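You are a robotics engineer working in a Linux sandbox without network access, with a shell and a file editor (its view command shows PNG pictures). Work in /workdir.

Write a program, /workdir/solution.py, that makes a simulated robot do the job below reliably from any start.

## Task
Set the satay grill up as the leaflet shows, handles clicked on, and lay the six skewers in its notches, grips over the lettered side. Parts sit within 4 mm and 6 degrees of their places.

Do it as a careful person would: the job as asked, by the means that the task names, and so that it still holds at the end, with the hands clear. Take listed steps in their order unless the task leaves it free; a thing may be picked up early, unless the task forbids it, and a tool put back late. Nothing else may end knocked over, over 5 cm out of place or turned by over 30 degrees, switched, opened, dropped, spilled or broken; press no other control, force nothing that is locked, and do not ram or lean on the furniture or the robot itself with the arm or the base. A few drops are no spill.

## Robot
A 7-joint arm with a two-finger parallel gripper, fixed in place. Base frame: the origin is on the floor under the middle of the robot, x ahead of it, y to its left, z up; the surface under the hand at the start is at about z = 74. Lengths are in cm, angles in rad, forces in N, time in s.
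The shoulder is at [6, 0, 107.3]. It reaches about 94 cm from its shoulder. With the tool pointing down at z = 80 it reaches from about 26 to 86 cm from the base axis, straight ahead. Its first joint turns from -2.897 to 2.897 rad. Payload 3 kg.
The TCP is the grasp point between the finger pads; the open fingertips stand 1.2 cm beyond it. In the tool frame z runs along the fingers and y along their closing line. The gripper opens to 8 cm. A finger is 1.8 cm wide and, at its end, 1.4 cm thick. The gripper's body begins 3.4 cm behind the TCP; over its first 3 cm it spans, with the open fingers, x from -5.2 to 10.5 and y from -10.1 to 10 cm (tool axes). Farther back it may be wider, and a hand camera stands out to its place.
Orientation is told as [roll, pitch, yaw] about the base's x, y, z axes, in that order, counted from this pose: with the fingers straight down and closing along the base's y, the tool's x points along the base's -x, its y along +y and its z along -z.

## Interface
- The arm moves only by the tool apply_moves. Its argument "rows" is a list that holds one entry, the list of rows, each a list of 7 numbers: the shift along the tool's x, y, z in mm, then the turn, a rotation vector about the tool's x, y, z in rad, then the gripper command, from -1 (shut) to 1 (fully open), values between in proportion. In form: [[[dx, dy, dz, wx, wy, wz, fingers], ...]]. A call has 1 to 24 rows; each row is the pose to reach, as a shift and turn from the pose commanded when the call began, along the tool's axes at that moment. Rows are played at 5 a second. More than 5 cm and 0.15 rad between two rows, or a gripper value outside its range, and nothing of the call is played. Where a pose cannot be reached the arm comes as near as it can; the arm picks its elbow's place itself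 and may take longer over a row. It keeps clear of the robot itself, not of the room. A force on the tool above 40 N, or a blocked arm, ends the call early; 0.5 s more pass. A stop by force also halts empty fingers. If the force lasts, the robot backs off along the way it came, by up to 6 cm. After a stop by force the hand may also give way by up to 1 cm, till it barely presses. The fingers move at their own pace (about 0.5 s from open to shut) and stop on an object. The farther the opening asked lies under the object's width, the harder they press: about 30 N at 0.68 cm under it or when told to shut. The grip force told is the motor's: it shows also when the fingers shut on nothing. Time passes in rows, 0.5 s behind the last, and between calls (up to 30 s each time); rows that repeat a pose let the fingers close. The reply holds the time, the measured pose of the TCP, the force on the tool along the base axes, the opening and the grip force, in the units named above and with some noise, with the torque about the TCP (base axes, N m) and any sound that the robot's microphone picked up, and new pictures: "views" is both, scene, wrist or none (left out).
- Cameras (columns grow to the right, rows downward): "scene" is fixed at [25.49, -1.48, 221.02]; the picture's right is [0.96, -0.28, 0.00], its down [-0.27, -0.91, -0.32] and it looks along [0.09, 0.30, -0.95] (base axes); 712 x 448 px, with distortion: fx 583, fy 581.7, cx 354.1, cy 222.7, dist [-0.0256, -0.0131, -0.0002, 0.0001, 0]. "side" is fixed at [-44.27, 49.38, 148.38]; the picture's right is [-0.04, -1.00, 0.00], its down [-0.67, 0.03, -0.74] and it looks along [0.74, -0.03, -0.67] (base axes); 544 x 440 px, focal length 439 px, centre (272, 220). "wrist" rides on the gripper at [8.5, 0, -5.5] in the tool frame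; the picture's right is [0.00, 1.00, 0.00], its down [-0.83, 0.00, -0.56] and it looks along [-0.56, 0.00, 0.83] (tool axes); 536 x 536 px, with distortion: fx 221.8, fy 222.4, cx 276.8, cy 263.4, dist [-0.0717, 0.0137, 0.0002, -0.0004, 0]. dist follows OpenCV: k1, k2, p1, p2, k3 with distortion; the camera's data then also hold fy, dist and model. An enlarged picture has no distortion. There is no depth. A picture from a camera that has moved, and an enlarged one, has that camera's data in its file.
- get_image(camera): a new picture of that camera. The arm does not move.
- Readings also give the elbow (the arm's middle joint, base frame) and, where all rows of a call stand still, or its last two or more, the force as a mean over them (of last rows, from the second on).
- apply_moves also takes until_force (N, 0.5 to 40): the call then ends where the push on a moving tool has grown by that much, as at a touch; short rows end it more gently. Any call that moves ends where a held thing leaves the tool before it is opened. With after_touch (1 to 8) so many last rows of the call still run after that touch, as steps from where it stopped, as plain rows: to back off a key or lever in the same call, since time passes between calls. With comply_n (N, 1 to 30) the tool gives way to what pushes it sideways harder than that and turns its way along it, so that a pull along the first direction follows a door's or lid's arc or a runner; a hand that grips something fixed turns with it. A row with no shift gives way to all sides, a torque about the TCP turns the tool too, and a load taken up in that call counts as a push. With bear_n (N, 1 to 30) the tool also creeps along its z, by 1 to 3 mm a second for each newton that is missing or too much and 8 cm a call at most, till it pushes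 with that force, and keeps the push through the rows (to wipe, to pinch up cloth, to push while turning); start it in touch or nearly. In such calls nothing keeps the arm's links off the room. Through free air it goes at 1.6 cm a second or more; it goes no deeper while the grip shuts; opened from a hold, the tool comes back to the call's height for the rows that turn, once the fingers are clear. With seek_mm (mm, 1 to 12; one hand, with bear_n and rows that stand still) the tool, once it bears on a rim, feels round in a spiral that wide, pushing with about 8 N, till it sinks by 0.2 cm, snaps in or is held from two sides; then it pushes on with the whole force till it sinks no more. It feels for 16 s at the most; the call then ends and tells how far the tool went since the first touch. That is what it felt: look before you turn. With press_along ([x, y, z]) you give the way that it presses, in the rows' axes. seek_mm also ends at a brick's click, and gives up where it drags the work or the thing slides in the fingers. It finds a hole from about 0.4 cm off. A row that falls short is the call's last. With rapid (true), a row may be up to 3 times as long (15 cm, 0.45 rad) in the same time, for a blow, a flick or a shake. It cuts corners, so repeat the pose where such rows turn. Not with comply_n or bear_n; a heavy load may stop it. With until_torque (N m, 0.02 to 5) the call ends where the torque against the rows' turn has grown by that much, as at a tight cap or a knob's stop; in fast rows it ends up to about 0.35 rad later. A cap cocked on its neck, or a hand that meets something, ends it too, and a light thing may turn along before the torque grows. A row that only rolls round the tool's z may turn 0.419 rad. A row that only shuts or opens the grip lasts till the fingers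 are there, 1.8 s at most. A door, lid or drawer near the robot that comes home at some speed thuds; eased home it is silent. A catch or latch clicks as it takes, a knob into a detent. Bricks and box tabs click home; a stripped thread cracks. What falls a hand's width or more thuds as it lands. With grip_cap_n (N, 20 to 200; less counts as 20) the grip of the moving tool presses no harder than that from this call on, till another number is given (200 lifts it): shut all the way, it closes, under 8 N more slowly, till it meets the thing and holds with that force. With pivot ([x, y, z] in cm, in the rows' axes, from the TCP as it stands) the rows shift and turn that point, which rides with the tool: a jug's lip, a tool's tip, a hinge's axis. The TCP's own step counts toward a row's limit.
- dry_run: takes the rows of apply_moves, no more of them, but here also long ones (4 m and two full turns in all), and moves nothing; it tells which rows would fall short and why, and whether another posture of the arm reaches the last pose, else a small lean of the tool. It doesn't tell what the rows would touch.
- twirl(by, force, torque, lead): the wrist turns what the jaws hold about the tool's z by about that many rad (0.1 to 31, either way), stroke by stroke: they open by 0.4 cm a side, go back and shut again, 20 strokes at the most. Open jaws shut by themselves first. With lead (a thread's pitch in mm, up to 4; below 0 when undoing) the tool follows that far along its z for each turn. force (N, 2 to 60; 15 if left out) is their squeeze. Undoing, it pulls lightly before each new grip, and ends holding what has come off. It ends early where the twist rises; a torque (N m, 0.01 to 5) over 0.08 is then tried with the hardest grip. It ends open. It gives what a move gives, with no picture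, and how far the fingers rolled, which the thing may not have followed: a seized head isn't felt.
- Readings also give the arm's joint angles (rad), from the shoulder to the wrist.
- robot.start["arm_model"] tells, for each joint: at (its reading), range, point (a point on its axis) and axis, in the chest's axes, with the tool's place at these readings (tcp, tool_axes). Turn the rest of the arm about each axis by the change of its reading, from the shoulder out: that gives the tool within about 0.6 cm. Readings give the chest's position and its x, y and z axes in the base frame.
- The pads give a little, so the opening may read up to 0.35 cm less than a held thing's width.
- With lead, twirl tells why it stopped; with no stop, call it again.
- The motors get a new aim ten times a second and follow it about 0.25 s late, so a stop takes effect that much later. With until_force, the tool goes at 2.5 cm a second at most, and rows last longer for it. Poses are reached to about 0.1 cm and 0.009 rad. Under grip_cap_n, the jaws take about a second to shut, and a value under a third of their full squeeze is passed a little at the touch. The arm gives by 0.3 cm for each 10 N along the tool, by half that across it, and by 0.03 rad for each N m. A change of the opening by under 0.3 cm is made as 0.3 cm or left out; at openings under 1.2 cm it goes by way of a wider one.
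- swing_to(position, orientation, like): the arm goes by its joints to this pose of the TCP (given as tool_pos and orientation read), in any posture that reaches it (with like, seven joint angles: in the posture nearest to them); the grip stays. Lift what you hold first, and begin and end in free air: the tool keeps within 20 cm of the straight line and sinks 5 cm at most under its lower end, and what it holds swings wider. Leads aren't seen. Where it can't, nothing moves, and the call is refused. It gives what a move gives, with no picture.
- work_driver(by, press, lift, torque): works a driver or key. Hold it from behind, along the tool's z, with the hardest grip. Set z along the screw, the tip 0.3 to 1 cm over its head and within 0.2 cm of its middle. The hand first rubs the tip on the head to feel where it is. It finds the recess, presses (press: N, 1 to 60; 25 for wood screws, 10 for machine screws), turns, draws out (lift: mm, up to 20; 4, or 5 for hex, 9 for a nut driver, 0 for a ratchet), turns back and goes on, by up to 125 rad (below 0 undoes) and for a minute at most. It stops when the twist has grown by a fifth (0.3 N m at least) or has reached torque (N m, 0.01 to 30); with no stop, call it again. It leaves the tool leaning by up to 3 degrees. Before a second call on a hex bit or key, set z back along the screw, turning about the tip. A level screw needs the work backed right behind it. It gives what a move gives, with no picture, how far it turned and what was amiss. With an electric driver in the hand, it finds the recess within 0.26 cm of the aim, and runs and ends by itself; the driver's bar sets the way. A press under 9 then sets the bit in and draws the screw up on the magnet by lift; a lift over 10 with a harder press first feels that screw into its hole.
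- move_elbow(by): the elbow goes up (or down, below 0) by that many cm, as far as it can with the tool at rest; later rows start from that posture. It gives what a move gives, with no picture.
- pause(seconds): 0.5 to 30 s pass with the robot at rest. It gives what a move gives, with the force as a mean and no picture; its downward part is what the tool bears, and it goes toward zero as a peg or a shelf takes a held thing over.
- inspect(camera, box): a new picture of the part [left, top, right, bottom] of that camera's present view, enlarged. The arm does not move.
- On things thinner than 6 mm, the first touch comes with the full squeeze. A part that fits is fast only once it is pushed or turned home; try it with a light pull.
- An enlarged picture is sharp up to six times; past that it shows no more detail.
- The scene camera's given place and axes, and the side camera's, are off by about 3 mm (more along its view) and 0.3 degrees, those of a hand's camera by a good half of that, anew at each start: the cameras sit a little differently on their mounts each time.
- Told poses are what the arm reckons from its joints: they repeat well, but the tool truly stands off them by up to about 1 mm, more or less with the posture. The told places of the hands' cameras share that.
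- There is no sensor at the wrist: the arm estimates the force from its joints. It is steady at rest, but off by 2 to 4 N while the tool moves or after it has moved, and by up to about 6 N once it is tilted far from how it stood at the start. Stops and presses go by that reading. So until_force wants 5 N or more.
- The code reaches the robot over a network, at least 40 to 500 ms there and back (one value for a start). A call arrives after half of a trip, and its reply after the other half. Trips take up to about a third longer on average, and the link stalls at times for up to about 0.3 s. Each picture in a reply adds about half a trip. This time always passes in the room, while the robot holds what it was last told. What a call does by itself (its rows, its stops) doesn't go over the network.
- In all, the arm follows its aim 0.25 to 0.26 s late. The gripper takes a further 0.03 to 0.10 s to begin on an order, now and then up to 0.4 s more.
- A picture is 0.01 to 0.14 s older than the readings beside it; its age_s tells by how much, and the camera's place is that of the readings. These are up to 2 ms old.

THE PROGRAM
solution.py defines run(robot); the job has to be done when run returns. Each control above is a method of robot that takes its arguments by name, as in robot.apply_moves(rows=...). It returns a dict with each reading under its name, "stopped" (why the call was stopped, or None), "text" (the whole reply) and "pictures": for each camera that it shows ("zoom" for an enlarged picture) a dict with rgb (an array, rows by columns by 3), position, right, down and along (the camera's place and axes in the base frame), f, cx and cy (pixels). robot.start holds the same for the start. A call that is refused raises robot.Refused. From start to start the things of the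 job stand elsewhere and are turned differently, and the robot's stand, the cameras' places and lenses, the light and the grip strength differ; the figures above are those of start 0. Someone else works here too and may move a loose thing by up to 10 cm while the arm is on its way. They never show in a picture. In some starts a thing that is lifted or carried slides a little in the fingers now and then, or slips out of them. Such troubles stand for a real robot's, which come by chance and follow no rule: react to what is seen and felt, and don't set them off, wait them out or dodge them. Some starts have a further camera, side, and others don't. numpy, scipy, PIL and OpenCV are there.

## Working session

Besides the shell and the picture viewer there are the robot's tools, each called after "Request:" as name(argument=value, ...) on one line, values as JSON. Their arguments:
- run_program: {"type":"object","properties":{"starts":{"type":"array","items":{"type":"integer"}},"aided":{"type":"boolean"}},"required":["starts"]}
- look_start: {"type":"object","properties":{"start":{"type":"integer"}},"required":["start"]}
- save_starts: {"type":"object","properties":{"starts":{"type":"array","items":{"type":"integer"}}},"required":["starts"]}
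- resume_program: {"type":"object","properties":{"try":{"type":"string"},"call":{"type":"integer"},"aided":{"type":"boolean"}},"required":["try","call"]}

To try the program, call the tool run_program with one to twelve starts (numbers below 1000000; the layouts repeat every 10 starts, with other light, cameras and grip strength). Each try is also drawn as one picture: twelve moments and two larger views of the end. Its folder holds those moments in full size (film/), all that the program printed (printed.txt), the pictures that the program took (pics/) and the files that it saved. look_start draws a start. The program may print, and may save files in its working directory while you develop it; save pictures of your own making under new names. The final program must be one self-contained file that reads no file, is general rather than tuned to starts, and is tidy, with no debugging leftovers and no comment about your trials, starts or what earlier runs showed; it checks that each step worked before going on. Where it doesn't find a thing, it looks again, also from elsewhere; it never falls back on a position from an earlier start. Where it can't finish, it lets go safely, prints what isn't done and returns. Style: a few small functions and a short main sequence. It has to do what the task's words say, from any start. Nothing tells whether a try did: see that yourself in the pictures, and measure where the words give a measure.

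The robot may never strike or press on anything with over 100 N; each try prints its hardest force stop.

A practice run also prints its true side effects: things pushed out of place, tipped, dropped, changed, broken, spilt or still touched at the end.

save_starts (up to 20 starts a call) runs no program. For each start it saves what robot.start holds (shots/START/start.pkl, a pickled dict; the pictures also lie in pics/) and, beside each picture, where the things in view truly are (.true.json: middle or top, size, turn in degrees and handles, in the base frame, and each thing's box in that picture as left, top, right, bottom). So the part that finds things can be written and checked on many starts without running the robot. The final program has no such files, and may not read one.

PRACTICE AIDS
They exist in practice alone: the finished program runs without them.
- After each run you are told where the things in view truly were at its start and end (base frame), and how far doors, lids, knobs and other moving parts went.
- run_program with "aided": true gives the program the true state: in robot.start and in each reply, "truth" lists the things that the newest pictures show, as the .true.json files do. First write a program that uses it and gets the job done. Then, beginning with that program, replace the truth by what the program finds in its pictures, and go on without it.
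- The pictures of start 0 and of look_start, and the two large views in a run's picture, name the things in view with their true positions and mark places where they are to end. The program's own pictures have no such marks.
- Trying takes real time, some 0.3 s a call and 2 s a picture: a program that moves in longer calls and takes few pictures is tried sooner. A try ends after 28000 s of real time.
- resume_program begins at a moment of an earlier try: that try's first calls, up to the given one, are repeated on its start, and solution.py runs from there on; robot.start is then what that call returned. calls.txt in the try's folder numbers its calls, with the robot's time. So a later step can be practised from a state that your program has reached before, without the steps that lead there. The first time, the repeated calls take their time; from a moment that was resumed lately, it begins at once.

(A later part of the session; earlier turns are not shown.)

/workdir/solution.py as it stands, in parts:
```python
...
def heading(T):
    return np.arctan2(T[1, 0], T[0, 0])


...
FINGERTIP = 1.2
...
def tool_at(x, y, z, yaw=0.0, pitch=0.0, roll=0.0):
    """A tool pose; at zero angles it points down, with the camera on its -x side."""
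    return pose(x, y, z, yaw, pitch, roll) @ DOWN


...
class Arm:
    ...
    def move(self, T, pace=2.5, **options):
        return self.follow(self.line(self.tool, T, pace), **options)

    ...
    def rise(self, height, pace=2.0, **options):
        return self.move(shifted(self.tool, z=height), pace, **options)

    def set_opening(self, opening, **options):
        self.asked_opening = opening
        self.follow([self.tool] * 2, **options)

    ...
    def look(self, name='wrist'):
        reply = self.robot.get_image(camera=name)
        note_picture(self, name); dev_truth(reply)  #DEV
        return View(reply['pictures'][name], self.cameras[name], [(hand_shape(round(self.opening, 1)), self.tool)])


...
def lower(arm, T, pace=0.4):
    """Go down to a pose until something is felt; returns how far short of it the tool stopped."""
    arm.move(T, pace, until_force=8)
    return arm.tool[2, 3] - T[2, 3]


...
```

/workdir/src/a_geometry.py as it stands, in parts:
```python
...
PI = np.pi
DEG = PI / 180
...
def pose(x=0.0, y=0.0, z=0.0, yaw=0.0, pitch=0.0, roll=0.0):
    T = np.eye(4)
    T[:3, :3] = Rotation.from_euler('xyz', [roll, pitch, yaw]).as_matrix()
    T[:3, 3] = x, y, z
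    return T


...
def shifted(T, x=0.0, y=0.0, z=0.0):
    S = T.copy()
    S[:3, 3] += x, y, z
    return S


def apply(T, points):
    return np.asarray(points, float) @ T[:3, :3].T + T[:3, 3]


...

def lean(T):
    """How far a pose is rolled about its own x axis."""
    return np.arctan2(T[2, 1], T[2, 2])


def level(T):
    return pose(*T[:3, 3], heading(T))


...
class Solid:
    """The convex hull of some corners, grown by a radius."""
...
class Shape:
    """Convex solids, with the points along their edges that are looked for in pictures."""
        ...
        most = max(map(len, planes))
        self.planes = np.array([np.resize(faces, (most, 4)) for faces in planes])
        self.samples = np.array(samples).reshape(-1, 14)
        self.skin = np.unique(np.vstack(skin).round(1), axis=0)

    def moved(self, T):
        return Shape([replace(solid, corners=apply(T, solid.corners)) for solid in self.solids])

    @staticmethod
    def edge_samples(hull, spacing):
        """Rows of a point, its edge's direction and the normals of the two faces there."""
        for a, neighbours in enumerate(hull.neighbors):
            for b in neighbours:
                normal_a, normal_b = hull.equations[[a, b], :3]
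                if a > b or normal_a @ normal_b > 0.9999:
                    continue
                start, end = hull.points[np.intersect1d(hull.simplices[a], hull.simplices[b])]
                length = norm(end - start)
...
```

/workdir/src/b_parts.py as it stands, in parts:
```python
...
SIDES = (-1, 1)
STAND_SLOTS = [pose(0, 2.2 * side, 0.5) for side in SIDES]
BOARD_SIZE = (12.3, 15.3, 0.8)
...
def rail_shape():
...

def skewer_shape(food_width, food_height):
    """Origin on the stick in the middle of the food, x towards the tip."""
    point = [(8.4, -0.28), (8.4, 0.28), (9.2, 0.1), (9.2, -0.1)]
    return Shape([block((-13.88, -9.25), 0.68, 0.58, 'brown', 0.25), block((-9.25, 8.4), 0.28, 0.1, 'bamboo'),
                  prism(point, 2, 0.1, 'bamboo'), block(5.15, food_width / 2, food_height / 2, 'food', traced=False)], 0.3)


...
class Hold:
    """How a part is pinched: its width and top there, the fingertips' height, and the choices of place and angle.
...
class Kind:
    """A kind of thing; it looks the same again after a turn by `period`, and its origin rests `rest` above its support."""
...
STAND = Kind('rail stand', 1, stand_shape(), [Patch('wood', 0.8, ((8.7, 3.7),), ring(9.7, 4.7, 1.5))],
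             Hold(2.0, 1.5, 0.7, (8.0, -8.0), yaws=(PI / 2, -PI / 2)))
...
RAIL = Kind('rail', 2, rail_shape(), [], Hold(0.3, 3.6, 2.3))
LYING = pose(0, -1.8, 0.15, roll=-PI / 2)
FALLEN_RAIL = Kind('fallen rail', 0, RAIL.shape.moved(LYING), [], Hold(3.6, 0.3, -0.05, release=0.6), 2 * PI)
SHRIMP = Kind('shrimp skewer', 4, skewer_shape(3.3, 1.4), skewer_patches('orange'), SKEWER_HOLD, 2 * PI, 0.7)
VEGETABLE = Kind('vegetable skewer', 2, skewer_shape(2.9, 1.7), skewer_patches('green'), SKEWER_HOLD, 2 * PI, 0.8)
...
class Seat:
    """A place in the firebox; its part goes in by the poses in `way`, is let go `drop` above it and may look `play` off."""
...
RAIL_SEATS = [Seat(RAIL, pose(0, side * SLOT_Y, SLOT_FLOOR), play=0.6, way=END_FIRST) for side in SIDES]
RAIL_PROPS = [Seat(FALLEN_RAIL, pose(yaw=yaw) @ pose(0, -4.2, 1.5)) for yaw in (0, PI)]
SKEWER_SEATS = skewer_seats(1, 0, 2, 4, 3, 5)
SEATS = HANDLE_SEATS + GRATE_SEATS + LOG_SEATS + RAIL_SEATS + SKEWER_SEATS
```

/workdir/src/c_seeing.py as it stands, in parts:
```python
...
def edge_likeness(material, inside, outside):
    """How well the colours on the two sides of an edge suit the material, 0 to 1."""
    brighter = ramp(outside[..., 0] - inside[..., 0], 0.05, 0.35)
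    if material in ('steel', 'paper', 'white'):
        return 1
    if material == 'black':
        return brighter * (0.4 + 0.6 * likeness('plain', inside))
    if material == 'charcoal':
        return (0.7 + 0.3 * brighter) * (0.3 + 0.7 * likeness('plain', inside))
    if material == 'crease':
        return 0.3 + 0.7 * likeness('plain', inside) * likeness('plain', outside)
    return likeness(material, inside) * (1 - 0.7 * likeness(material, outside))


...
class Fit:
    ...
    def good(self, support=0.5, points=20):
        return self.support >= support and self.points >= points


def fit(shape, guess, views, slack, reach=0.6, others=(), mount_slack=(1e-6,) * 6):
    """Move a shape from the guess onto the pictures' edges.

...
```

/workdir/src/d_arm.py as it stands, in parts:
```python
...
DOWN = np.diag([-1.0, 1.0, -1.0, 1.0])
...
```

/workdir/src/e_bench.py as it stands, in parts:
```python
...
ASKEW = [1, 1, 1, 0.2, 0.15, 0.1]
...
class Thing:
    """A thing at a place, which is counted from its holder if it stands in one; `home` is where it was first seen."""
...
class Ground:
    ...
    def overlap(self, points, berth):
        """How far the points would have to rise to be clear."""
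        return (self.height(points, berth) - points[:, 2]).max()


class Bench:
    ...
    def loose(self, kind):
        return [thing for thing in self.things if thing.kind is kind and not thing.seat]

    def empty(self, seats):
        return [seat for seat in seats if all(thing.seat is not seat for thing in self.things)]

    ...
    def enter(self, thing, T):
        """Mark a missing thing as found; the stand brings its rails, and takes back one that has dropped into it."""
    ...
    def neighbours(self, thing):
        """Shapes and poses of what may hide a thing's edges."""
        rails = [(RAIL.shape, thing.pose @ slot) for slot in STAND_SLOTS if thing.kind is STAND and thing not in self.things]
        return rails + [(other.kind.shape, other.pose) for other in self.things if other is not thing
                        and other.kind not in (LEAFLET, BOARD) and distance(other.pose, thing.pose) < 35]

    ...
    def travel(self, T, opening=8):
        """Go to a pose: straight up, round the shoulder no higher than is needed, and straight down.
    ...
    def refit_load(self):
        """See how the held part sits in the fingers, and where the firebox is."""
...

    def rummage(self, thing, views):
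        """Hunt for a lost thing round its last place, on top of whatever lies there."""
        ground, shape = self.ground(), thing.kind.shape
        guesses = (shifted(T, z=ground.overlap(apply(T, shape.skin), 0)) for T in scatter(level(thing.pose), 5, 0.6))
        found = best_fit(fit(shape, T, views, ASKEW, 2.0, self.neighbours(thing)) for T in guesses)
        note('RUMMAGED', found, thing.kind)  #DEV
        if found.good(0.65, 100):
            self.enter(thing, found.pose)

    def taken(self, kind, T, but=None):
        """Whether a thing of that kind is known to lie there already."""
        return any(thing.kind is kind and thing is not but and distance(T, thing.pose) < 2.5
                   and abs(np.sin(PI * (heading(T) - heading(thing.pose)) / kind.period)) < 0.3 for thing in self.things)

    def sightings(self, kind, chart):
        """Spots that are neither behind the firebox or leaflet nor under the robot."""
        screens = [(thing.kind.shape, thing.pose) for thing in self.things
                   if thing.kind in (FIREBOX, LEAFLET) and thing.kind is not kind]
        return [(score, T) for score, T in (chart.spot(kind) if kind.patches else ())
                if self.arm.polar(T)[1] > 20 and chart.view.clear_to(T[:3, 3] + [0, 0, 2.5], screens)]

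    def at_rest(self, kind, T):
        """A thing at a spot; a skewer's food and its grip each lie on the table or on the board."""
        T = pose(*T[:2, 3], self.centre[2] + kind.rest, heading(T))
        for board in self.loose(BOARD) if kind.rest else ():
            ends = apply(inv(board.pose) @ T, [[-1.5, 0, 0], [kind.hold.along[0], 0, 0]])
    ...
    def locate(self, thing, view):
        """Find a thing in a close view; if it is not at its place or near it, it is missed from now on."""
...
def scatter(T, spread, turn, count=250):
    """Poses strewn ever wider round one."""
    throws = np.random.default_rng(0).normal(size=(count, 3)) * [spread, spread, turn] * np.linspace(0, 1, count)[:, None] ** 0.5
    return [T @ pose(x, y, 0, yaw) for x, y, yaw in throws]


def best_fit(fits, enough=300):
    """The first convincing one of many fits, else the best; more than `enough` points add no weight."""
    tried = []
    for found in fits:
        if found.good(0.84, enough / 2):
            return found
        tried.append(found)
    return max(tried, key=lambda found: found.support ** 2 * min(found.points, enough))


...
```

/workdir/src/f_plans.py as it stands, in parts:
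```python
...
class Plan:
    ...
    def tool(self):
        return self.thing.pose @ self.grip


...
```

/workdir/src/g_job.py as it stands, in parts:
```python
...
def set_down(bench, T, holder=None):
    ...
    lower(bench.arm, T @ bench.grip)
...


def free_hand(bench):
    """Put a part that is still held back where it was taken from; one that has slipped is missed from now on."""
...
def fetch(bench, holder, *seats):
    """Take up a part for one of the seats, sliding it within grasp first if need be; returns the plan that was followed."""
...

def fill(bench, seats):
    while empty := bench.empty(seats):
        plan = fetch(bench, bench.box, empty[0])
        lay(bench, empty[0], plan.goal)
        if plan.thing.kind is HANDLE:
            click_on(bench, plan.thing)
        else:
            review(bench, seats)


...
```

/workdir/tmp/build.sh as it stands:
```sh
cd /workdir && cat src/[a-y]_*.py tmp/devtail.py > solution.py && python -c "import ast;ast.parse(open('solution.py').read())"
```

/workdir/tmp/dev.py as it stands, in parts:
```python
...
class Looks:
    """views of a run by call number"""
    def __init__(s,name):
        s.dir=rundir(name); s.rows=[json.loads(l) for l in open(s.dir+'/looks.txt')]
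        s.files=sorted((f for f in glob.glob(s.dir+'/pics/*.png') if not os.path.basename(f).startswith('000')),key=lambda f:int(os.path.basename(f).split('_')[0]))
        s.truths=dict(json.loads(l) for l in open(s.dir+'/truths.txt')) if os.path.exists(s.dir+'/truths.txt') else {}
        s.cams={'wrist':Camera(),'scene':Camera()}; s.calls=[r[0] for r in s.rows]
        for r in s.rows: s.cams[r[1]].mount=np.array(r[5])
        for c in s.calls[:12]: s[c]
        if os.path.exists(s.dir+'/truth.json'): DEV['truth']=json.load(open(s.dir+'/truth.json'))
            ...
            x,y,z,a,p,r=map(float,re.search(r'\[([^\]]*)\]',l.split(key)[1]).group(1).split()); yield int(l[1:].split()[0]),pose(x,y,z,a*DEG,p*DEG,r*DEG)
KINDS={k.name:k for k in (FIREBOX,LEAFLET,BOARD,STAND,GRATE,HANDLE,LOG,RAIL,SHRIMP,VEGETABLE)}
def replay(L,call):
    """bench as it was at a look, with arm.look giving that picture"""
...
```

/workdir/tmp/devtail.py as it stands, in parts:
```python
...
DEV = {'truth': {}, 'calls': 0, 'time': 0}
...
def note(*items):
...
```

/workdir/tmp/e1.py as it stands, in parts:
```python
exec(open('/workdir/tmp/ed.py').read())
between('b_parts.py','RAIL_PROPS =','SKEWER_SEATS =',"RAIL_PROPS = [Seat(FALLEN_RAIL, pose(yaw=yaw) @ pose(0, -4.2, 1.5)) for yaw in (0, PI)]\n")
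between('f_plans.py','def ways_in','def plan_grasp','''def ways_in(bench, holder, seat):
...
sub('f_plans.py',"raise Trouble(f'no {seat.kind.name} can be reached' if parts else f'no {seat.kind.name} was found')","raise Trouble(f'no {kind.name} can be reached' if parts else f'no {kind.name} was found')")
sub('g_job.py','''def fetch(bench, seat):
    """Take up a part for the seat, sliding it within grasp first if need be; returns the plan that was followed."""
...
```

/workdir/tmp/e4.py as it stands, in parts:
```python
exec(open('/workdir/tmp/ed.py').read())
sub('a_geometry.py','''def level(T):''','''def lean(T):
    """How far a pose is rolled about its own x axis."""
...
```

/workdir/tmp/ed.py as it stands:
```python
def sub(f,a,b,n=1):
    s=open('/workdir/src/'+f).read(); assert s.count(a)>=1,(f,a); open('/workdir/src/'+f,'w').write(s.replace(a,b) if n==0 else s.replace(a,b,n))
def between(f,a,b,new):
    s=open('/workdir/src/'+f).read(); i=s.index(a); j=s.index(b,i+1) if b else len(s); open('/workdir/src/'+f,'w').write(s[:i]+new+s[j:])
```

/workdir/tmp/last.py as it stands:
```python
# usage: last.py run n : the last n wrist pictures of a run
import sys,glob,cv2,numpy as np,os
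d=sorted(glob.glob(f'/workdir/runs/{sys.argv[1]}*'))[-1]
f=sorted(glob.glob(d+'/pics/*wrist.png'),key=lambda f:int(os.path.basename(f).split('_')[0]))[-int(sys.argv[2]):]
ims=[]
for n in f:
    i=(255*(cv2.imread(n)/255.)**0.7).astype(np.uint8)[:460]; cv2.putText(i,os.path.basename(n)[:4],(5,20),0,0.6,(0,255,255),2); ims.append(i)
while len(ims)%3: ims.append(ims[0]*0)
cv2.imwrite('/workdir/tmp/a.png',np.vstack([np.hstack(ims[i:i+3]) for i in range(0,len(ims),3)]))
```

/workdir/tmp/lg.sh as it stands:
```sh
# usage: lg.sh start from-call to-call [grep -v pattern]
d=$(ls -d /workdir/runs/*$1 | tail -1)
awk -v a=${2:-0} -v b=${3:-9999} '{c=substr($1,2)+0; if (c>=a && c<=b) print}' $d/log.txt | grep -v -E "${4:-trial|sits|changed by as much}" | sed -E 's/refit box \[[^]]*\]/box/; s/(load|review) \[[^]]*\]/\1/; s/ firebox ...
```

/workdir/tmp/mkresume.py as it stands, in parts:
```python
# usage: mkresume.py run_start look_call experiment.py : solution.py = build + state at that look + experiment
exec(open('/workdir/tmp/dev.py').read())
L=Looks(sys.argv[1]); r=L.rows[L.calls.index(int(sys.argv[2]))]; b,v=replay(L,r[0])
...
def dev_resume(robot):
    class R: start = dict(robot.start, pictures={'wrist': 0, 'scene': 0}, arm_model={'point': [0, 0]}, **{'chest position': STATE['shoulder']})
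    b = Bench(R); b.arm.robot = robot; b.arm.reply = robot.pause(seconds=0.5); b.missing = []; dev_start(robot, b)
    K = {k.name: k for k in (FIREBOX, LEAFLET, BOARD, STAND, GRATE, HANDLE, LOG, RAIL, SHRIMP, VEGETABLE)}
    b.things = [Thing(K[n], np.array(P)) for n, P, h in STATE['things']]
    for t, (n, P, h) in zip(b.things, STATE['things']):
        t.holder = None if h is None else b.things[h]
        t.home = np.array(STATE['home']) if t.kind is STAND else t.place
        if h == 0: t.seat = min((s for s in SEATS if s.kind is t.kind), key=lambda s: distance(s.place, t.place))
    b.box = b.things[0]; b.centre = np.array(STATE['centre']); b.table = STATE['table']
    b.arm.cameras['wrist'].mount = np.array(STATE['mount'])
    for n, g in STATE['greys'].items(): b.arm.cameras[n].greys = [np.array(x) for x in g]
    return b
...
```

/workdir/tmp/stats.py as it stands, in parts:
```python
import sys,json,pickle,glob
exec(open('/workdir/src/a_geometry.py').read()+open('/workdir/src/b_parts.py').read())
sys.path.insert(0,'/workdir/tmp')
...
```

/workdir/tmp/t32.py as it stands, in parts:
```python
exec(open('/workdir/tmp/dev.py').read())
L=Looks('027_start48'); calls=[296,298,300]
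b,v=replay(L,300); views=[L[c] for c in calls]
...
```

View /workdir/tmp/a.png

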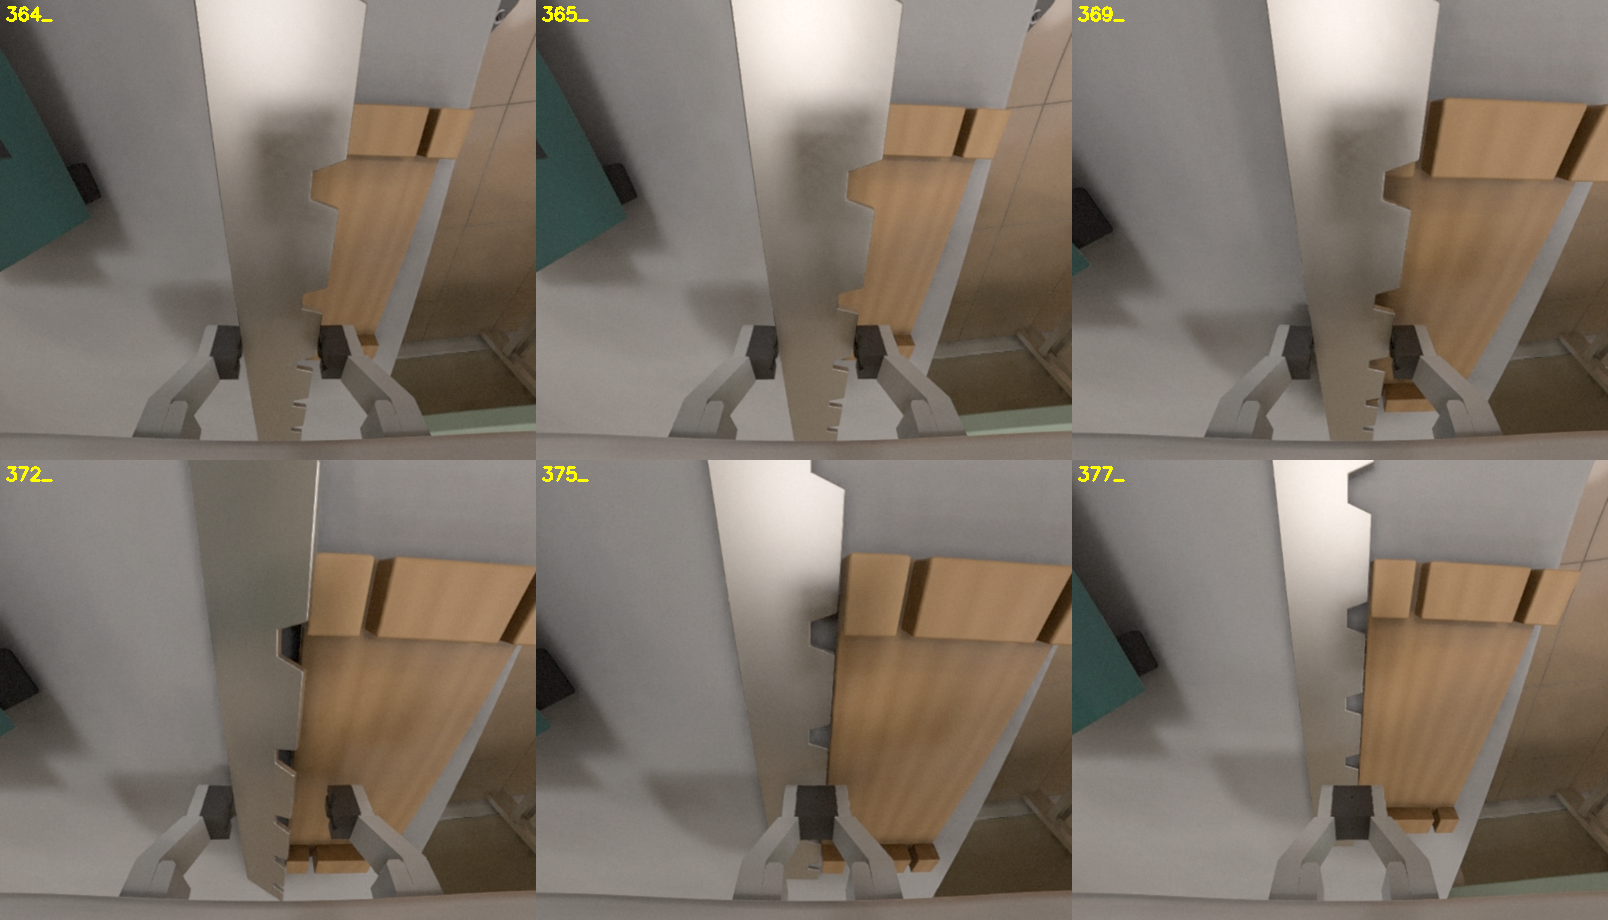

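```bash
cd /workdir; cat > tmp/t33.py <<'EOF'
exec(open('/workdir/tmp/dev.py').read())
L=Looks(sys.argv[1]); 
for c in map(int,sys.argv[2:]):
    b,v=replay(L,c); stand=b.loose(STAND)[0]; S=stand.pose@pose(yaw=PI*(apply(inv(stand.pose),v.tool[:3,3])[1]>0))
    fits=[fit(FALLEN_RAIL.shape,S@pose(0,y,z,roll=r*DEG),[v],[0.2,0.5,0.5,0.2,0.01,0.02],0.8,[(STAND.shape,S)]) for y,z,r in [(-4.2,1.5,0),(-4.2,1.3,45),(-4.6,1.1,38),(-5,0.9,30),(-5.5,0.7,25),(-5.8,0,0)]]
    f=max(fits,key=lambda f:f.support); note(c,inv(S)@f.pose,f.support,'tool',inv(S)@v.tool@DOWN, [t for t in DEV['truth'] if 'rail' in t['name'] and t['tilt']])
EOF
python tmp/t33.py 028_start48 27 29 32 | cut -c1-400
```

```text
Traceback (most recent call last):
  File "/workdir/tmp/t33.py", line 4, in <module>
    b,v=replay(L,c); stand=b.loose(STAND)[0]; S=stand.pose@pose(yaw=PI*(apply(inv(stand.pose),v.tool[:3,3])[1]>0))
        ~~~~~~^^^^^
  File "<string>", line 104, in replay
KeyError: 'fallen rail'
```

```bash
cd /workdir; sed -i 's/LOG,RAIL,SHRIMP/LOG,RAIL,FALLEN_RAIL,SHRIMP/' tmp/dev.py; sed -i 's/LOG, RAIL, SHRIMP/LOG, RAIL, FALLEN_RAIL, SHRIMP/' tmp/mkresume.py; python tmp/t33.py 028_start48 27 29 32 | cut -c1-400
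```

```text
[27 0s] 27 [-0.02 -5.84 -0.18 0.42 0.01 1.89] 0.230 tool [-0.03 -4.2 2.82 -0.27 0.01 -0.07] [{'name': 'notched rail', 'centre': [44.5, 35.9, 75.8], 'size': [27.9, 0.3, 3.6], 'yaw': -98.0, 'tilt': 90, 'foot_top_z': [75.7, 76.0]}]
[29 0s] 29 [0.04 -4.18 1.63 0.01 -0.07 -0.53] 0.797 tool [-0.03 -4.17 2.72 -0.27 0.01 -0.07] [{'name': 'notched rail', 'centre': [45.4, 35.7, 75.0], 'size': [27.9, 0.3, 3.6], 'yaw': -99.0, 'tilt': 61, 'foot_top_z': [74.0, 76.0]}]
[32 0s] 32 [-0.23 -5.4 1.24 -0.17 0.09 34.65] 0.592 tool [-0.03 -4.17 2.73 -0.27 0.01 -0.07] [{'name': 'notched rail', 'centre': [45.7, 35.7, 74.1], 'size': [27.9, 0.3, 3.6], 'yaw': -99.0, 'tilt': 90, 'foot_top_z': [74.0, 74.3]}]
```

```bash
cd /workdir; cat runs/028_start48/calls.txt | tail -16; cat > tmp/x2.py <<'EOF'
def run(robot):
    bench = dev_resume(robot); arm = bench.arm
    S = bench.loose(STAND)[0].pose
    S = S @ pose(yaw=PI * (apply(inv(S), arm.tool[:3, 3])[1] > 0)); yaw = heading(inv(S) @ arm.tool @ DOWN)
    arm.set_opening(5.2); arm.move(S @ tool_at(0, -5.1, 2.8, yaw), 1); arm.look()
    note('short', lower(arm, S @ tool_at(0, -5.1, 0.5 + FINGERTIP, yaw), 0.2)); arm.look()
    arm.set_opening(0, grip_cap_n=20); note('shut', arm.opening, arm.reply['finger_force'], arm.reply['force'], inv(S) @ arm.tool); arm.look()
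    for i in range(3):
        arm.rise(0.6, 0.15); note('up', arm.opening, arm.reply['finger_force'], arm.reply['force'], inv(S) @ arm.tool); arm.look()
    arm.rise(3, 0.5); note('up', arm.opening, arm.reply['finger_force'], arm.reply['force']); arm.look()
EOF
python tmp/mkresume.py 028_start48 27 tmp/x2.py; tail -12 solution.py | head -3; cut -c1-30 runs/028_start48/looks.txt
```

```text
321 527.2 s apply_moves
322 528.6 s apply_moves
323 529.9 s apply_moves
324 530.2 s get_image
325 530.8 s get_image
326 532.1 s apply_moves
327 534.4 s apply_moves
328 534.8 s get_image
329 536.4 s apply_moves
330 538.1 s pause
331 538.3 s get_image
332 538.6 s get_image
333 541.1 s apply_moves
334 541.3 s get_image
335 543.6 s apply_moves
336 543.8 s get_image
    for n, g in STATE['greys'].items(): b.arm.cameras[n].greys = [np.array(x) for x in g]
    return b
def run(robot):
[3, "wrist", 3.98, [[-0.616891
[5, "wrist", 3.98, [[-0.620037
[13, "wrist", 5.21, [[-0.11355
[15, "wrist", 5.21, [[-0.14033
[23, "wrist", 3.56, [[-0.12348
[24, "wrist", 3.56, [[-0.12348
[27, "wrist", 3.56, [[-0.13240
[29, "wrist", 4.37, [[-0.13240
[30, "scene", 4.37, [[-0.13240
[32, "wrist", 0.0, [[-0.132406
[34, "wrist", 0.0, [[-0.132406
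```

```bash
cd /workdir; sed -i "s/        s.truths=dict/        if not glob.glob(s.dir+'\/pics\/000*'): s.files=s.files[-len(s.rows):]\n        s.truths=dict/" tmp/dev.py; python tmp/mkresume.py 028_start48 27 tmp/x2.py
```

```text
(no output)
```

Request:
resume_program(try="028_start48", call=328, aided=true)

```text
start 48: the program ran to its end; ended at 552 s after 16 calls; force stops 0; side effects: none; picture: runs/029_start48/film.png
truly, at the start (base frame, cm): grill firebox middle [60.0, 15.6, 79.1], turned -94.0 degrees; fire grate middle [58.0, 41.7, 76.2], turned 0.0 degrees; charcoal log middle [49.2, 54.1, 75.7], turned 0.0 degrees; charcoal log middle [55.0, 53.1, 75.7], turned -2.0 degrees; charcoal log middle [62.1, 55.5, 75.7], turned -3.0 degrees; charcoal log middle [73.2, 54.8, 75.7], turned -147.0 degrees; notched rail middle [41.4, 18.1, 76.3], turned -98.0 degrees; notched rail middle [45.8, 17.5, 76.3], turned -98.0 degrees; shrimp skewer middle [40.8, -17.7, 75.5], turned -1.0 degrees; vegetable skewer middle [61.2, -17.9, 75.6], turned -1.0 degrees; shrimp skewer middle [45.9, -17.7, 75.5], turned -1.0 degrees; shrimp skewer middle [51.0, -17.8, 75.5], turned -1.0 degrees; vegetable skewer middle [83.1, -12.5, 74.8], turned 163.0 degrees; shrimp skewer middle [56.1, -17.8, 75.5], turned -1.0 degrees; grill handle middle [57.9, 66.7, 75.2], turned 100.0 degrees; grill handle middle [40.5, 49.2, 75.2], turned 1.0 degrees
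truly, at the end (base frame, cm): grill firebox middle [60.0, 15.6, 79.1], turned -94.0 degrees; fire grate middle [60.0, 15.6, 80.4], turned -94.0 degrees; charcoal log middle [60.7, 24.9, 80.5], turned -93.0 degrees; charcoal log middle [59.4, 6.3, 80.5], turned -94.0 degrees; charcoal log middle [60.3, 19.3, 80.5], turned -94.0 degrees; charcoal log middle [59.8, 11.8, 80.5], turned 86.0 degrees; notched rail middle [53.7, 15.9, 84.0], turned -94.0 degrees; notched rail middle [45.7, 35.7, 74.1], turned -99.0 degrees; shrimp skewer middle [40.8, -17.7, 75.5], turned -1.0 degrees; vegetable skewer middle [61.2, -17.9, 75.6], turned -1.0 degrees; shrimp skewer middle [45.9, -17.7, 75.5], turned -1.0 degrees; shrimp skewer middle [51.0, -17.8, 75.5], turned -1.0 degrees; vegetable skewer middle [83.1, -12.5, 74.8], turned 163.0 degrees; shrimp skewer middle [56.1, -17.8, 75.5], turned -1.0 degrees; grill handle middle [58.9, -0.7, 81.7], turned 86.0 degrees; grill handle middle [61.2, 31.8, 81.7], turned -95.0 degrees
```

```bash
cd /workdir; W=200 sh tmp/lg.sh 029_start48 0 99 "trial|changed by"; cat > tmp/rt.py <<'EOF'
import sys,json,glob
d=sorted(glob.glob(f'/workdir/runs/{sys.argv[1]}*'))[-1]
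for l in open(d+'/truths.txt'):
    c,T=json.loads(l); print(c,[(t['centre'],t['tilt'],t.get('foot_top_z')) for t in T if sys.argv[2] in t['name'] and t['centre'][2]<float(sys.argv[3])])
EOF
python tmp/rt.py 029 rail 83; python tmp/last.py 029 6
```

```text
[4] short 0.006
[6] shut 0.000 20.900 [-0.4, -2.2, -0.5] [0.03 -5.08 1.72 179.73 -0.01 -179.93]
[8] up 0.000 20.600 [-0.4, -1.4, -0.3] [-0.01 -5.09 2.28 179.73 -0.01 -179.93]
[10] up 0.000 20.700 [-0.1, -1.7, -1.0] [-0.01 -5.11 2.91 179.73 -0.01 -179.93]
[12] up 0.000 20.200 [0.0, -0.5, -1.3] [-0.04 -5.08 3.54 179.73 -0.01 -179.93]
[14] up 0.000 20.500 [-0.8, -0.9, -1.7]
3 [([45.3, 35.7, 75.0], 60, [74.0, 76.1])]
5 [([45.3, 35.7, 75.0], 60, [74.0, 76.1])]
7 [([45.7, 35.7, 74.1], 90, [74.0, 74.3])]
9 [([45.7, 35.7, 74.1], 90, [74.0, 74.3])]
11 [([45.7, 35.7, 74.1], 90, [74.0, 74.3])]
13 [([45.7, 35.7, 74.1], 90, [74.0, 74.3])]
15 [([45.7, 35.7, 74.1], 90, [74.0, 74.3])]
```

View /workdir/tmp/a.png

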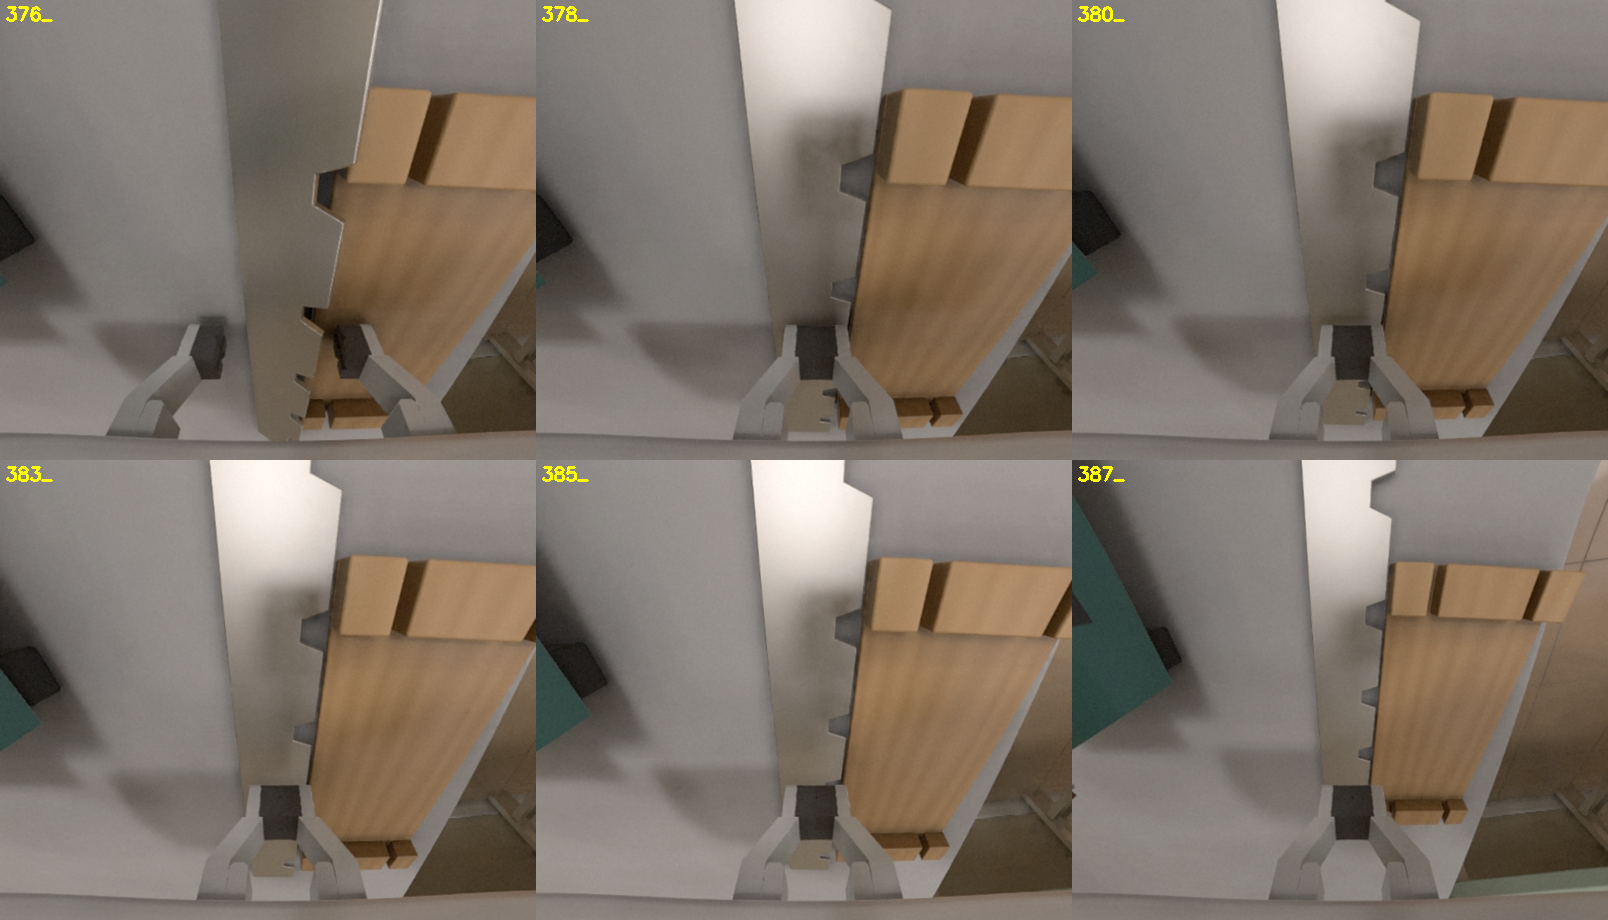

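```bash
cd /workdir; sed -i 's/-5.1/-4.2/g; s/set_opening(5.2)/set_opening(5.4)/' tmp/x2.py; python tmp/mkresume.py 028_start48 27 tmp/x2.py
```

```text
(no output)
```

Request:
resume_program(try="028_start48", call=328, aided=true)

```text
start 48: the program ran to its end; ended at 552 s after 16 calls; force stops 0; side effects: sg rail1 is still touched; picture: runs/030_start48/film.png
truly, at the start (base frame, cm): grill firebox middle [60.0, 15.6, 79.1], turned -94.0 degrees; fire grate middle [58.0, 41.7, 76.2], turned 0.0 degrees; charcoal log middle [49.2, 54.1, 75.7], turned 0.0 degrees; charcoal log middle [55.0, 53.1, 75.7], turned -2.0 degrees; charcoal log middle [62.1, 55.5, 75.7], turned -3.0 degrees; charcoal log middle [73.2, 54.8, 75.7], turned -147.0 degrees; notched rail middle [41.4, 18.1, 76.3], turned -98.0 degrees; notched rail middle [45.8, 17.5, 76.3], turned -98.0 degrees; shrimp skewer middle [40.8, -17.7, 75.5], turned -1.0 degrees; vegetable skewer middle [61.2, -17.9, 75.6], turned -1.0 degrees; shrimp skewer middle [45.9, -17.7, 75.5], turned -1.0 degrees; shrimp skewer middle [51.0, -17.8, 75.5], turned -1.0 degrees; vegetable skewer middle [83.1, -12.5, 74.8], turned 163.0 degrees; shrimp skewer middle [56.1, -17.8, 75.5], turned -1.0 degrees; grill handle middle [57.9, 66.7, 75.2], turned 100.0 degrees; grill handle middle [40.5, 49.2, 75.2], turned 1.0 degrees
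truly, at the end (base frame, cm): grill firebox middle [60.0, 15.6, 79.1], turned -94.0 degrees; fire grate middle [60.0, 15.6, 80.4], turned -94.0 degrees; charcoal log middle [60.7, 24.9, 80.5], turned -93.0 degrees; charcoal log middle [59.4, 6.3, 80.5], turned -94.0 degrees; charcoal log middle [60.3, 19.3, 80.5], turned -94.0 degrees; charcoal log middle [59.8, 11.8, 80.5], turned 86.0 degrees; notched rail middle [53.7, 15.9, 84.0], turned -94.0 degrees; notched rail middle [44.5, 35.9, 78.7], turned -98.0 degrees; shrimp skewer middle [40.8, -17.7, 75.5], turned -1.0 degrees; vegetable skewer middle [61.2, -17.9, 75.6], turned -1.0 degrees; shrimp skewer middle [45.9, -17.7, 75.5], turned -1.0 degrees; shrimp skewer middle [51.0, -17.8, 75.5], turned -1.0 degrees; vegetable skewer middle [83.1, -12.5, 74.8], turned 163.0 degrees; shrimp skewer middle [56.1, -17.8, 75.5], turned -1.0 degrees; grill handle middle [58.9, -0.7, 81.7], turned 86.0 degrees; grill handle middle [61.2, 31.8, 81.7], turned -95.0 degrees
```

```bash
cd /workdir; W=200 sh tmp/lg.sh 030_start48 0 99 "trial|changed by"; python tmp/rt.py 030 rail 83; python tmp/last.py 030 6
```

```text
[4] short -0.042
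[6] reply at [44.51 36.04 76.39 -97.61 0.29 -179.71] off [-0.08 -0.08 -0.59 0.01 -0. 0.] F [-2.8, -3.8, 13.1]
[6] shut 1.790 15.900 [-2.8, -3.8, 13.1] [0.12 -4.23 2.25 179.73 0.16 -179.82]
[8] up 1.260 17.900 [2.5, -3.1, 9.5] [0.12 -4.44 2.74 179.62 0.16 -179.82]
[10] up 0.280 24.900 [2.4, -1.9, 12.8] [0.19 -4.47 3.47 179.44 0.27 -179.93]
[12] reply at [44.5 35.98 77.62 -97.9 0.23 179.89] off [0.14 0.25 0.59 -0. 0. -0.] F [0.8, -2.6, 1.6]
[12] up 0.280 24.800 [0.8, -2.6, 1.6] [0.06 -4.23 3.48 179.45 0.1 179.78]
[14] up 0.280 24.700 [0.6, -1.3, -2.4]
3 [([45.3, 35.7, 75.0], 60, [74.0, 76.1])]
5 [([45.3, 35.7, 75.0], 60, [74.0, 76.1])]
7 [([45.1, 35.8, 75.2], 51, [74.0, 76.5])]
9 [([45.3, 35.8, 75.5], 39, [74.0, 77.0])]
11 [([44.8, 35.9, 75.8], 0, [74.0, 77.6])]
13 [([44.5, 35.8, 75.8], 0, [74.0, 77.6])]
15 [([44.5, 35.9, 78.7], 0, [76.9, 80.5])]
```

View /workdir/tmp/a.png

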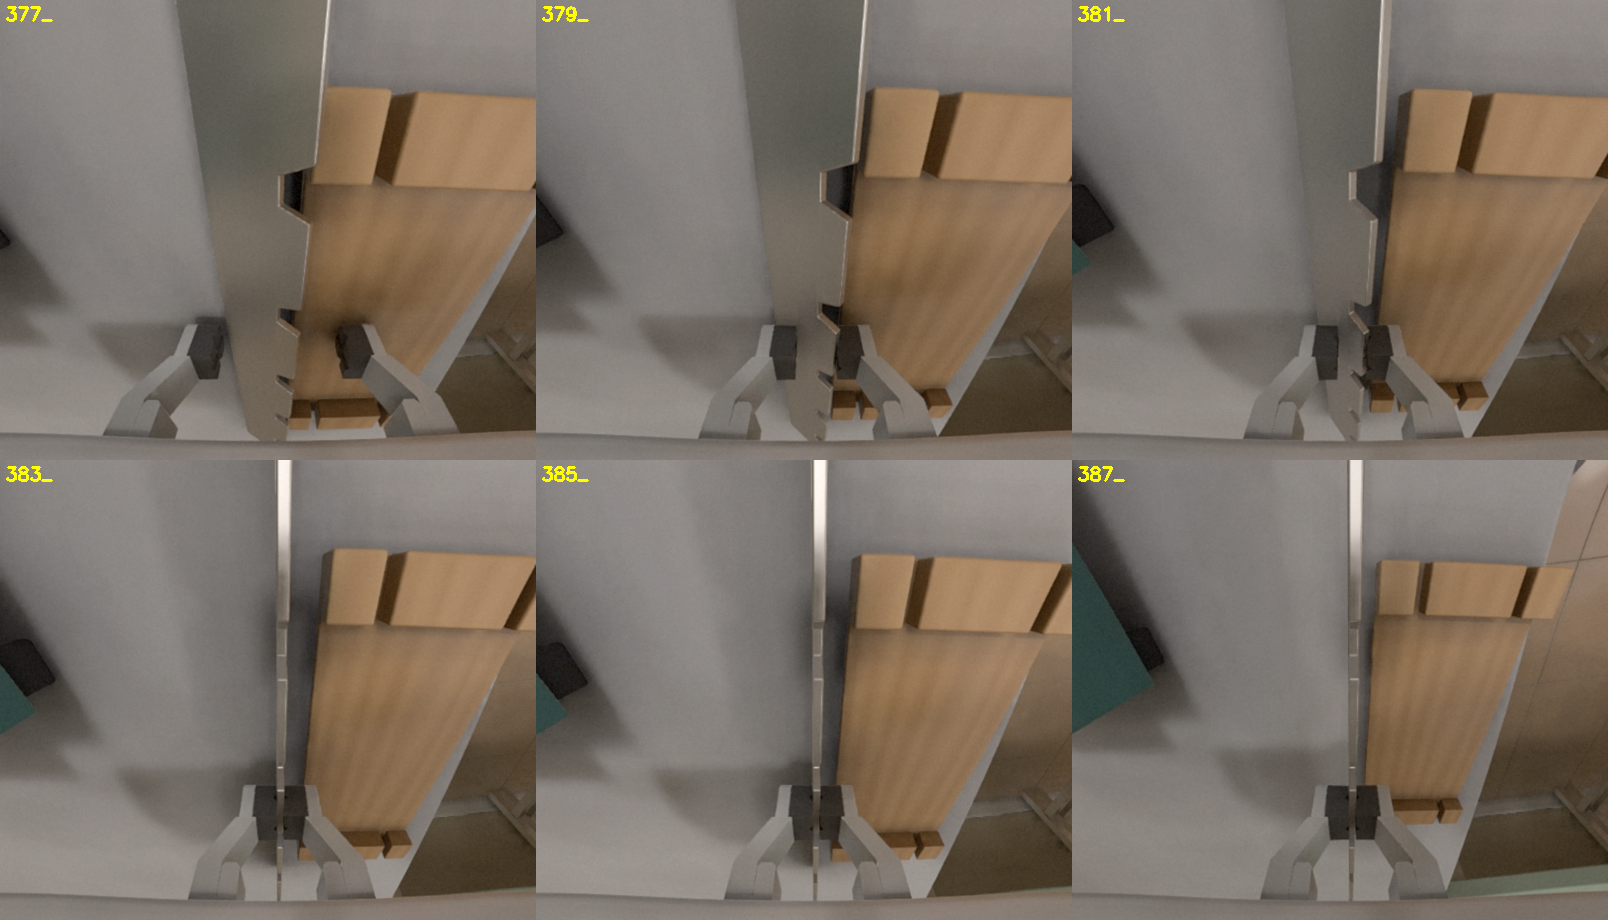

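```bash
cd /workdir; cat > tmp/e2.py <<'EOF'
exec(open('/workdir/tmp/ed.py').read())
between('a_geometry.py','def lean(T):','def level(T)','')
between('a_geometry.py','    def moved(self, T):','    @staticmethod\n    def edge_samples','')
sub('b_parts.py',"STAND_SLOTS = [pose(0, 2.2 * side, 0.5) for side in SIDES]","STAND_SLOTS = [pose(yaw=yaw) @ pose(0, -2.2, 0.5) for yaw in (0, PI)]")
sub('b_parts.py','def skewer_shape','''def fallen_rail_shape():
    """The rail lying flat, its teeth towards +y."""
    return Shape([Solid(apply(pose(0, -1.8, 0.15, roll=-PI / 2), solid.corners), 'sheet') for solid in rail_shape().solids])


def skewer_shape''')
between('b_parts.py','LYING = pose','SHRIMP = Kind',"FALLEN_RAIL = Kind('fallen rail', 0, fallen_rail_shape(), [], Hold(3.6, 0.3, -0.05, release=1.8), 2 * PI)\n")
between('b_parts.py','RAIL_PROPS =','SKEWER_SEATS =','')
s=open('/workdir/src/b_parts.py').read()
open('/workdir/src/b_parts.py','w').write(s+'''
# A fallen rail is laid on the rail stand's blocks beside a slot, with its weight just beyond their edge.
BESIDE_SLOT = pose(0, -2.0, 1.0)
RAIL_PROPS = [Seat(FALLEN_RAIL, slot @ BESIDE_SLOT) for slot in STAND_SLOTS]
''')
sub('c_seeing.py',"('steel', 'paper', 'white')","('steel', 'sheet', 'paper', 'white')")
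between('e_bench.py','    def rummage(','    def taken(','''    def rummage(self, thing, views):
        """Hunt for a lost thing round its last place; a rail may stand or lie."""
        kinds = (RAIL, FALLEN_RAIL) if thing.kind in (RAIL, FALLEN_RAIL) else (thing.kind,)
        finds = {kind: best_fit(self.hunt(kind.shape, level(thing.pose), views, self.neighbours(thing))) for kind in kinds}
        kind = max(finds, key=lambda kind: finds[kind].support)
        for k in finds: note('RUMMAGED', finds[k], k)  #DEV
        if finds[kind].good(0.65, 100):
            thing.kind = kind
            self.enter(thing, finds[kind].pose)

    def hunt(self, shape, around, views, others):
        """Fits on top of whatever lies round a place; then the best of them again, shifted lengthwise or turned about."""
        ground, tried = self.ground(), []

        def fit_at(T):
            found = fit(shape, shifted(T, z=ground.overlap(apply(T, shape.skin), 0)), views, ASKEW, 2.0, others)
            sunk = apply(found.pose, shape.skin)[:, 2].min() < self.centre[2] - 0.4
            tried.append(replace(found, support=0.0) if sunk else found)
            return tried[-1]

        yield from map(fit_at, scatter(around, 5, 0.6))
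        for found in sorted(tried, key=Fit.merit)[-5:]:
            yield from (fit_at(level(found.pose) @ pose(x, yaw=yaw)) for x in np.arange(-9, 10, 1.5) for yaw in (0, PI))

''')
sub('e_bench.py',"key=lambda found: found.support ** 2 * min(found.points, enough))","key=lambda found: found.merit(enough))")
sub('e_bench.py','''"""The first convincing one of many fits, else the best; more than `enough` points add no weight."""''','''"""The first convincing one of many fits, else the best."""''')
sub('c_seeing.py','''        return self.support >= support and self.points >= points
''','''        return self.support >= support and self.points >= points

    def merit(self, enough=300):
        return self.support ** 2 * min(self.points, enough)
''')
sub('g_job.py','''def fill(bench, seats):
    while empty := bench.empty(seats):
''','''def stand_up(bench, stand):
    """Let a fallen rail tip up over the stand's side, close the fingers on it as they rise, and put it back in its slot."""
    arm, plan = bench.arm, fetch(bench, stand, *RAIL_PROPS)
    bench.travel(shifted(stand.pose @ plan.goal @ bench.grip, z=4))
    bench.refit_load()
    bench.locate(stand, arm.look())
    set_down(bench, stand.pose @ plan.goal)
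    rail, upright = plan.thing, pose(*plan.thing.pose[:2, 3], stand.pose[2, 3], heading(plan.thing.pose))
    lower(arm, shifted(upright @ plan.grip, z=0.55))
    arm.set_opening(0, grip_cap_n=20)
    arm.rise(RAIL.hold.tips - 0.5, 0.15)
    note('STOOD UP', arm.opening, arm.reply['finger_force'], inv(upright) @ arm.tool)  #DEV
    rail.kind, bench.held, bench.grip = RAIL, rail, inv(upright) @ arm.tool
    bench.taken_from = stand.pose @ plan.goal @ inv(BESIDE_SLOT), stand
    free_hand(bench)


def fill(bench, seats):
    while empty := bench.empty(seats):
        if not bench.loose(empty[0].kind) and bench.loose(FALLEN_RAIL) and bench.loose(STAND):
            stand_up(bench, *bench.loose(STAND))
''')
EOF
python tmp/e2.py; cat > tmp/t34.py <<'EOF'
exec(open('/workdir/tmp/dev.py').read())
L=Looks('027_start48'); calls=[296,298,300]
for dx,dy,a in [(0,0,0),(3,-4,0.3),(-2,6,-0.4)][int(sys.argv[1])::2]:
    b,v=replay(L,300); views=[L[c] for c in calls]
    lost=Thing(RAIL,pose(49.2+dx,32.57+dy,84,-96.58*DEG+a)); lost.home=lost.pose; b.missing=[lost]; t0=time.time()
    b.rummage(lost,views); print(time.time()-t0,lost.kind.name)
EOF
(python tmp/t34.py 0 > tmp/o0.txt 2>&1 & python tmp/t34.py 1 > tmp/o1.txt 2>&1; wait); cat tmp/o0.txt tmp/o1.txt
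```

```text
[300 0s] RUMMAGED [47.88 35.19 74.52 -97.19 0.49 16.98] s=0.46 n=1301 err=[-1.6 1.6 2.2 -0.2] tilt=90 rail
[300 0s] RUMMAGED [46.04 33.8 74.12 83.03 -0.11 -3.44] s=0.97 n=665 fallen rail
290.3676941394806 fallen rail
[300 0s] RUMMAGED [47.67 33.57 74.49 -97.13 0.22 17.09] s=0.47 n=1297 err=[0. 1.6 2.2 -0.1] tilt=90 rail
[300 0s] RUMMAGED [46.04 33.8 74.12 83.04 -0.1 -3.38] s=0.97 n=665 fallen rail
184.43945002555847 fallen rail
[300 0s] RUMMAGED [53.57 11.36 82.37 -93.58 -0.16 0.39] s=0.91 n=233 err=[4.5 0.2 0.2 0.4] rail
[300 0s] RUMMAGED [46.04 33.8 74.12 83.03 -0.11 -3.44] s=0.97 n=665 fallen rail
281.1211497783661 fallen rail
```

```bash
cd /workdir; grep -n "def stand_up\|def hunt\|def rummage\|def merit\|def fallen_rail_shape\|BESIDE_SLOT" src/*.py; grep -n "def taken" -A5 src/e_bench.py; grep -n "taken(" src/*.py
```

```text
src/b_parts.py:46:def fallen_rail_shape():
src/b_parts.py:201:BESIDE_SLOT = pose(0, -2.0, 1.0)
src/b_parts.py:202:RAIL_PROPS = [Seat(FALLEN_RAIL, slot @ BESIDE_SLOT) for slot in STAND_SLOTS]
src/c_seeing.py:225:    def merit(self, enough=300):
src/e_bench.py:293:    def rummage(self, thing, views):
src/e_bench.py:303:    def hunt(self, shape, around, views, others):
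src/g_job.py:199:def stand_up(bench, stand):
src/g_job.py:212:    bench.taken_from = stand.pose @ plan.goal @ inv(BESIDE_SLOT), stand
317:    def taken(self, kind, T, but=None):
318-        """Whether a thing of that kind is known to lie there already."""
319-        return any(thing.kind is kind and thing is not but and distance(T, thing.pose) < 2.5
320-                   and abs(np.sin(PI * (heading(T) - heading(thing.pose)) / kind.period)) < 0.3 for thing in self.things)
321-
322-    def sightings(self, kind, chart):
src/e_bench.py:284:                     for score, T in apart(spots)[:kind.count + 5] if not self.taken(kind, T)]
src/e_bench.py:288:                if wanted and found.good(max(0.4, 1.15 - score)) and not self.taken(kind, found.pose):
src/e_bench.py:317:    def taken(self, kind, T, but=None):
src/e_bench.py:349:            if distance(T, thing.pose) < 14 and not self.taken(thing.kind, T, thing):
```

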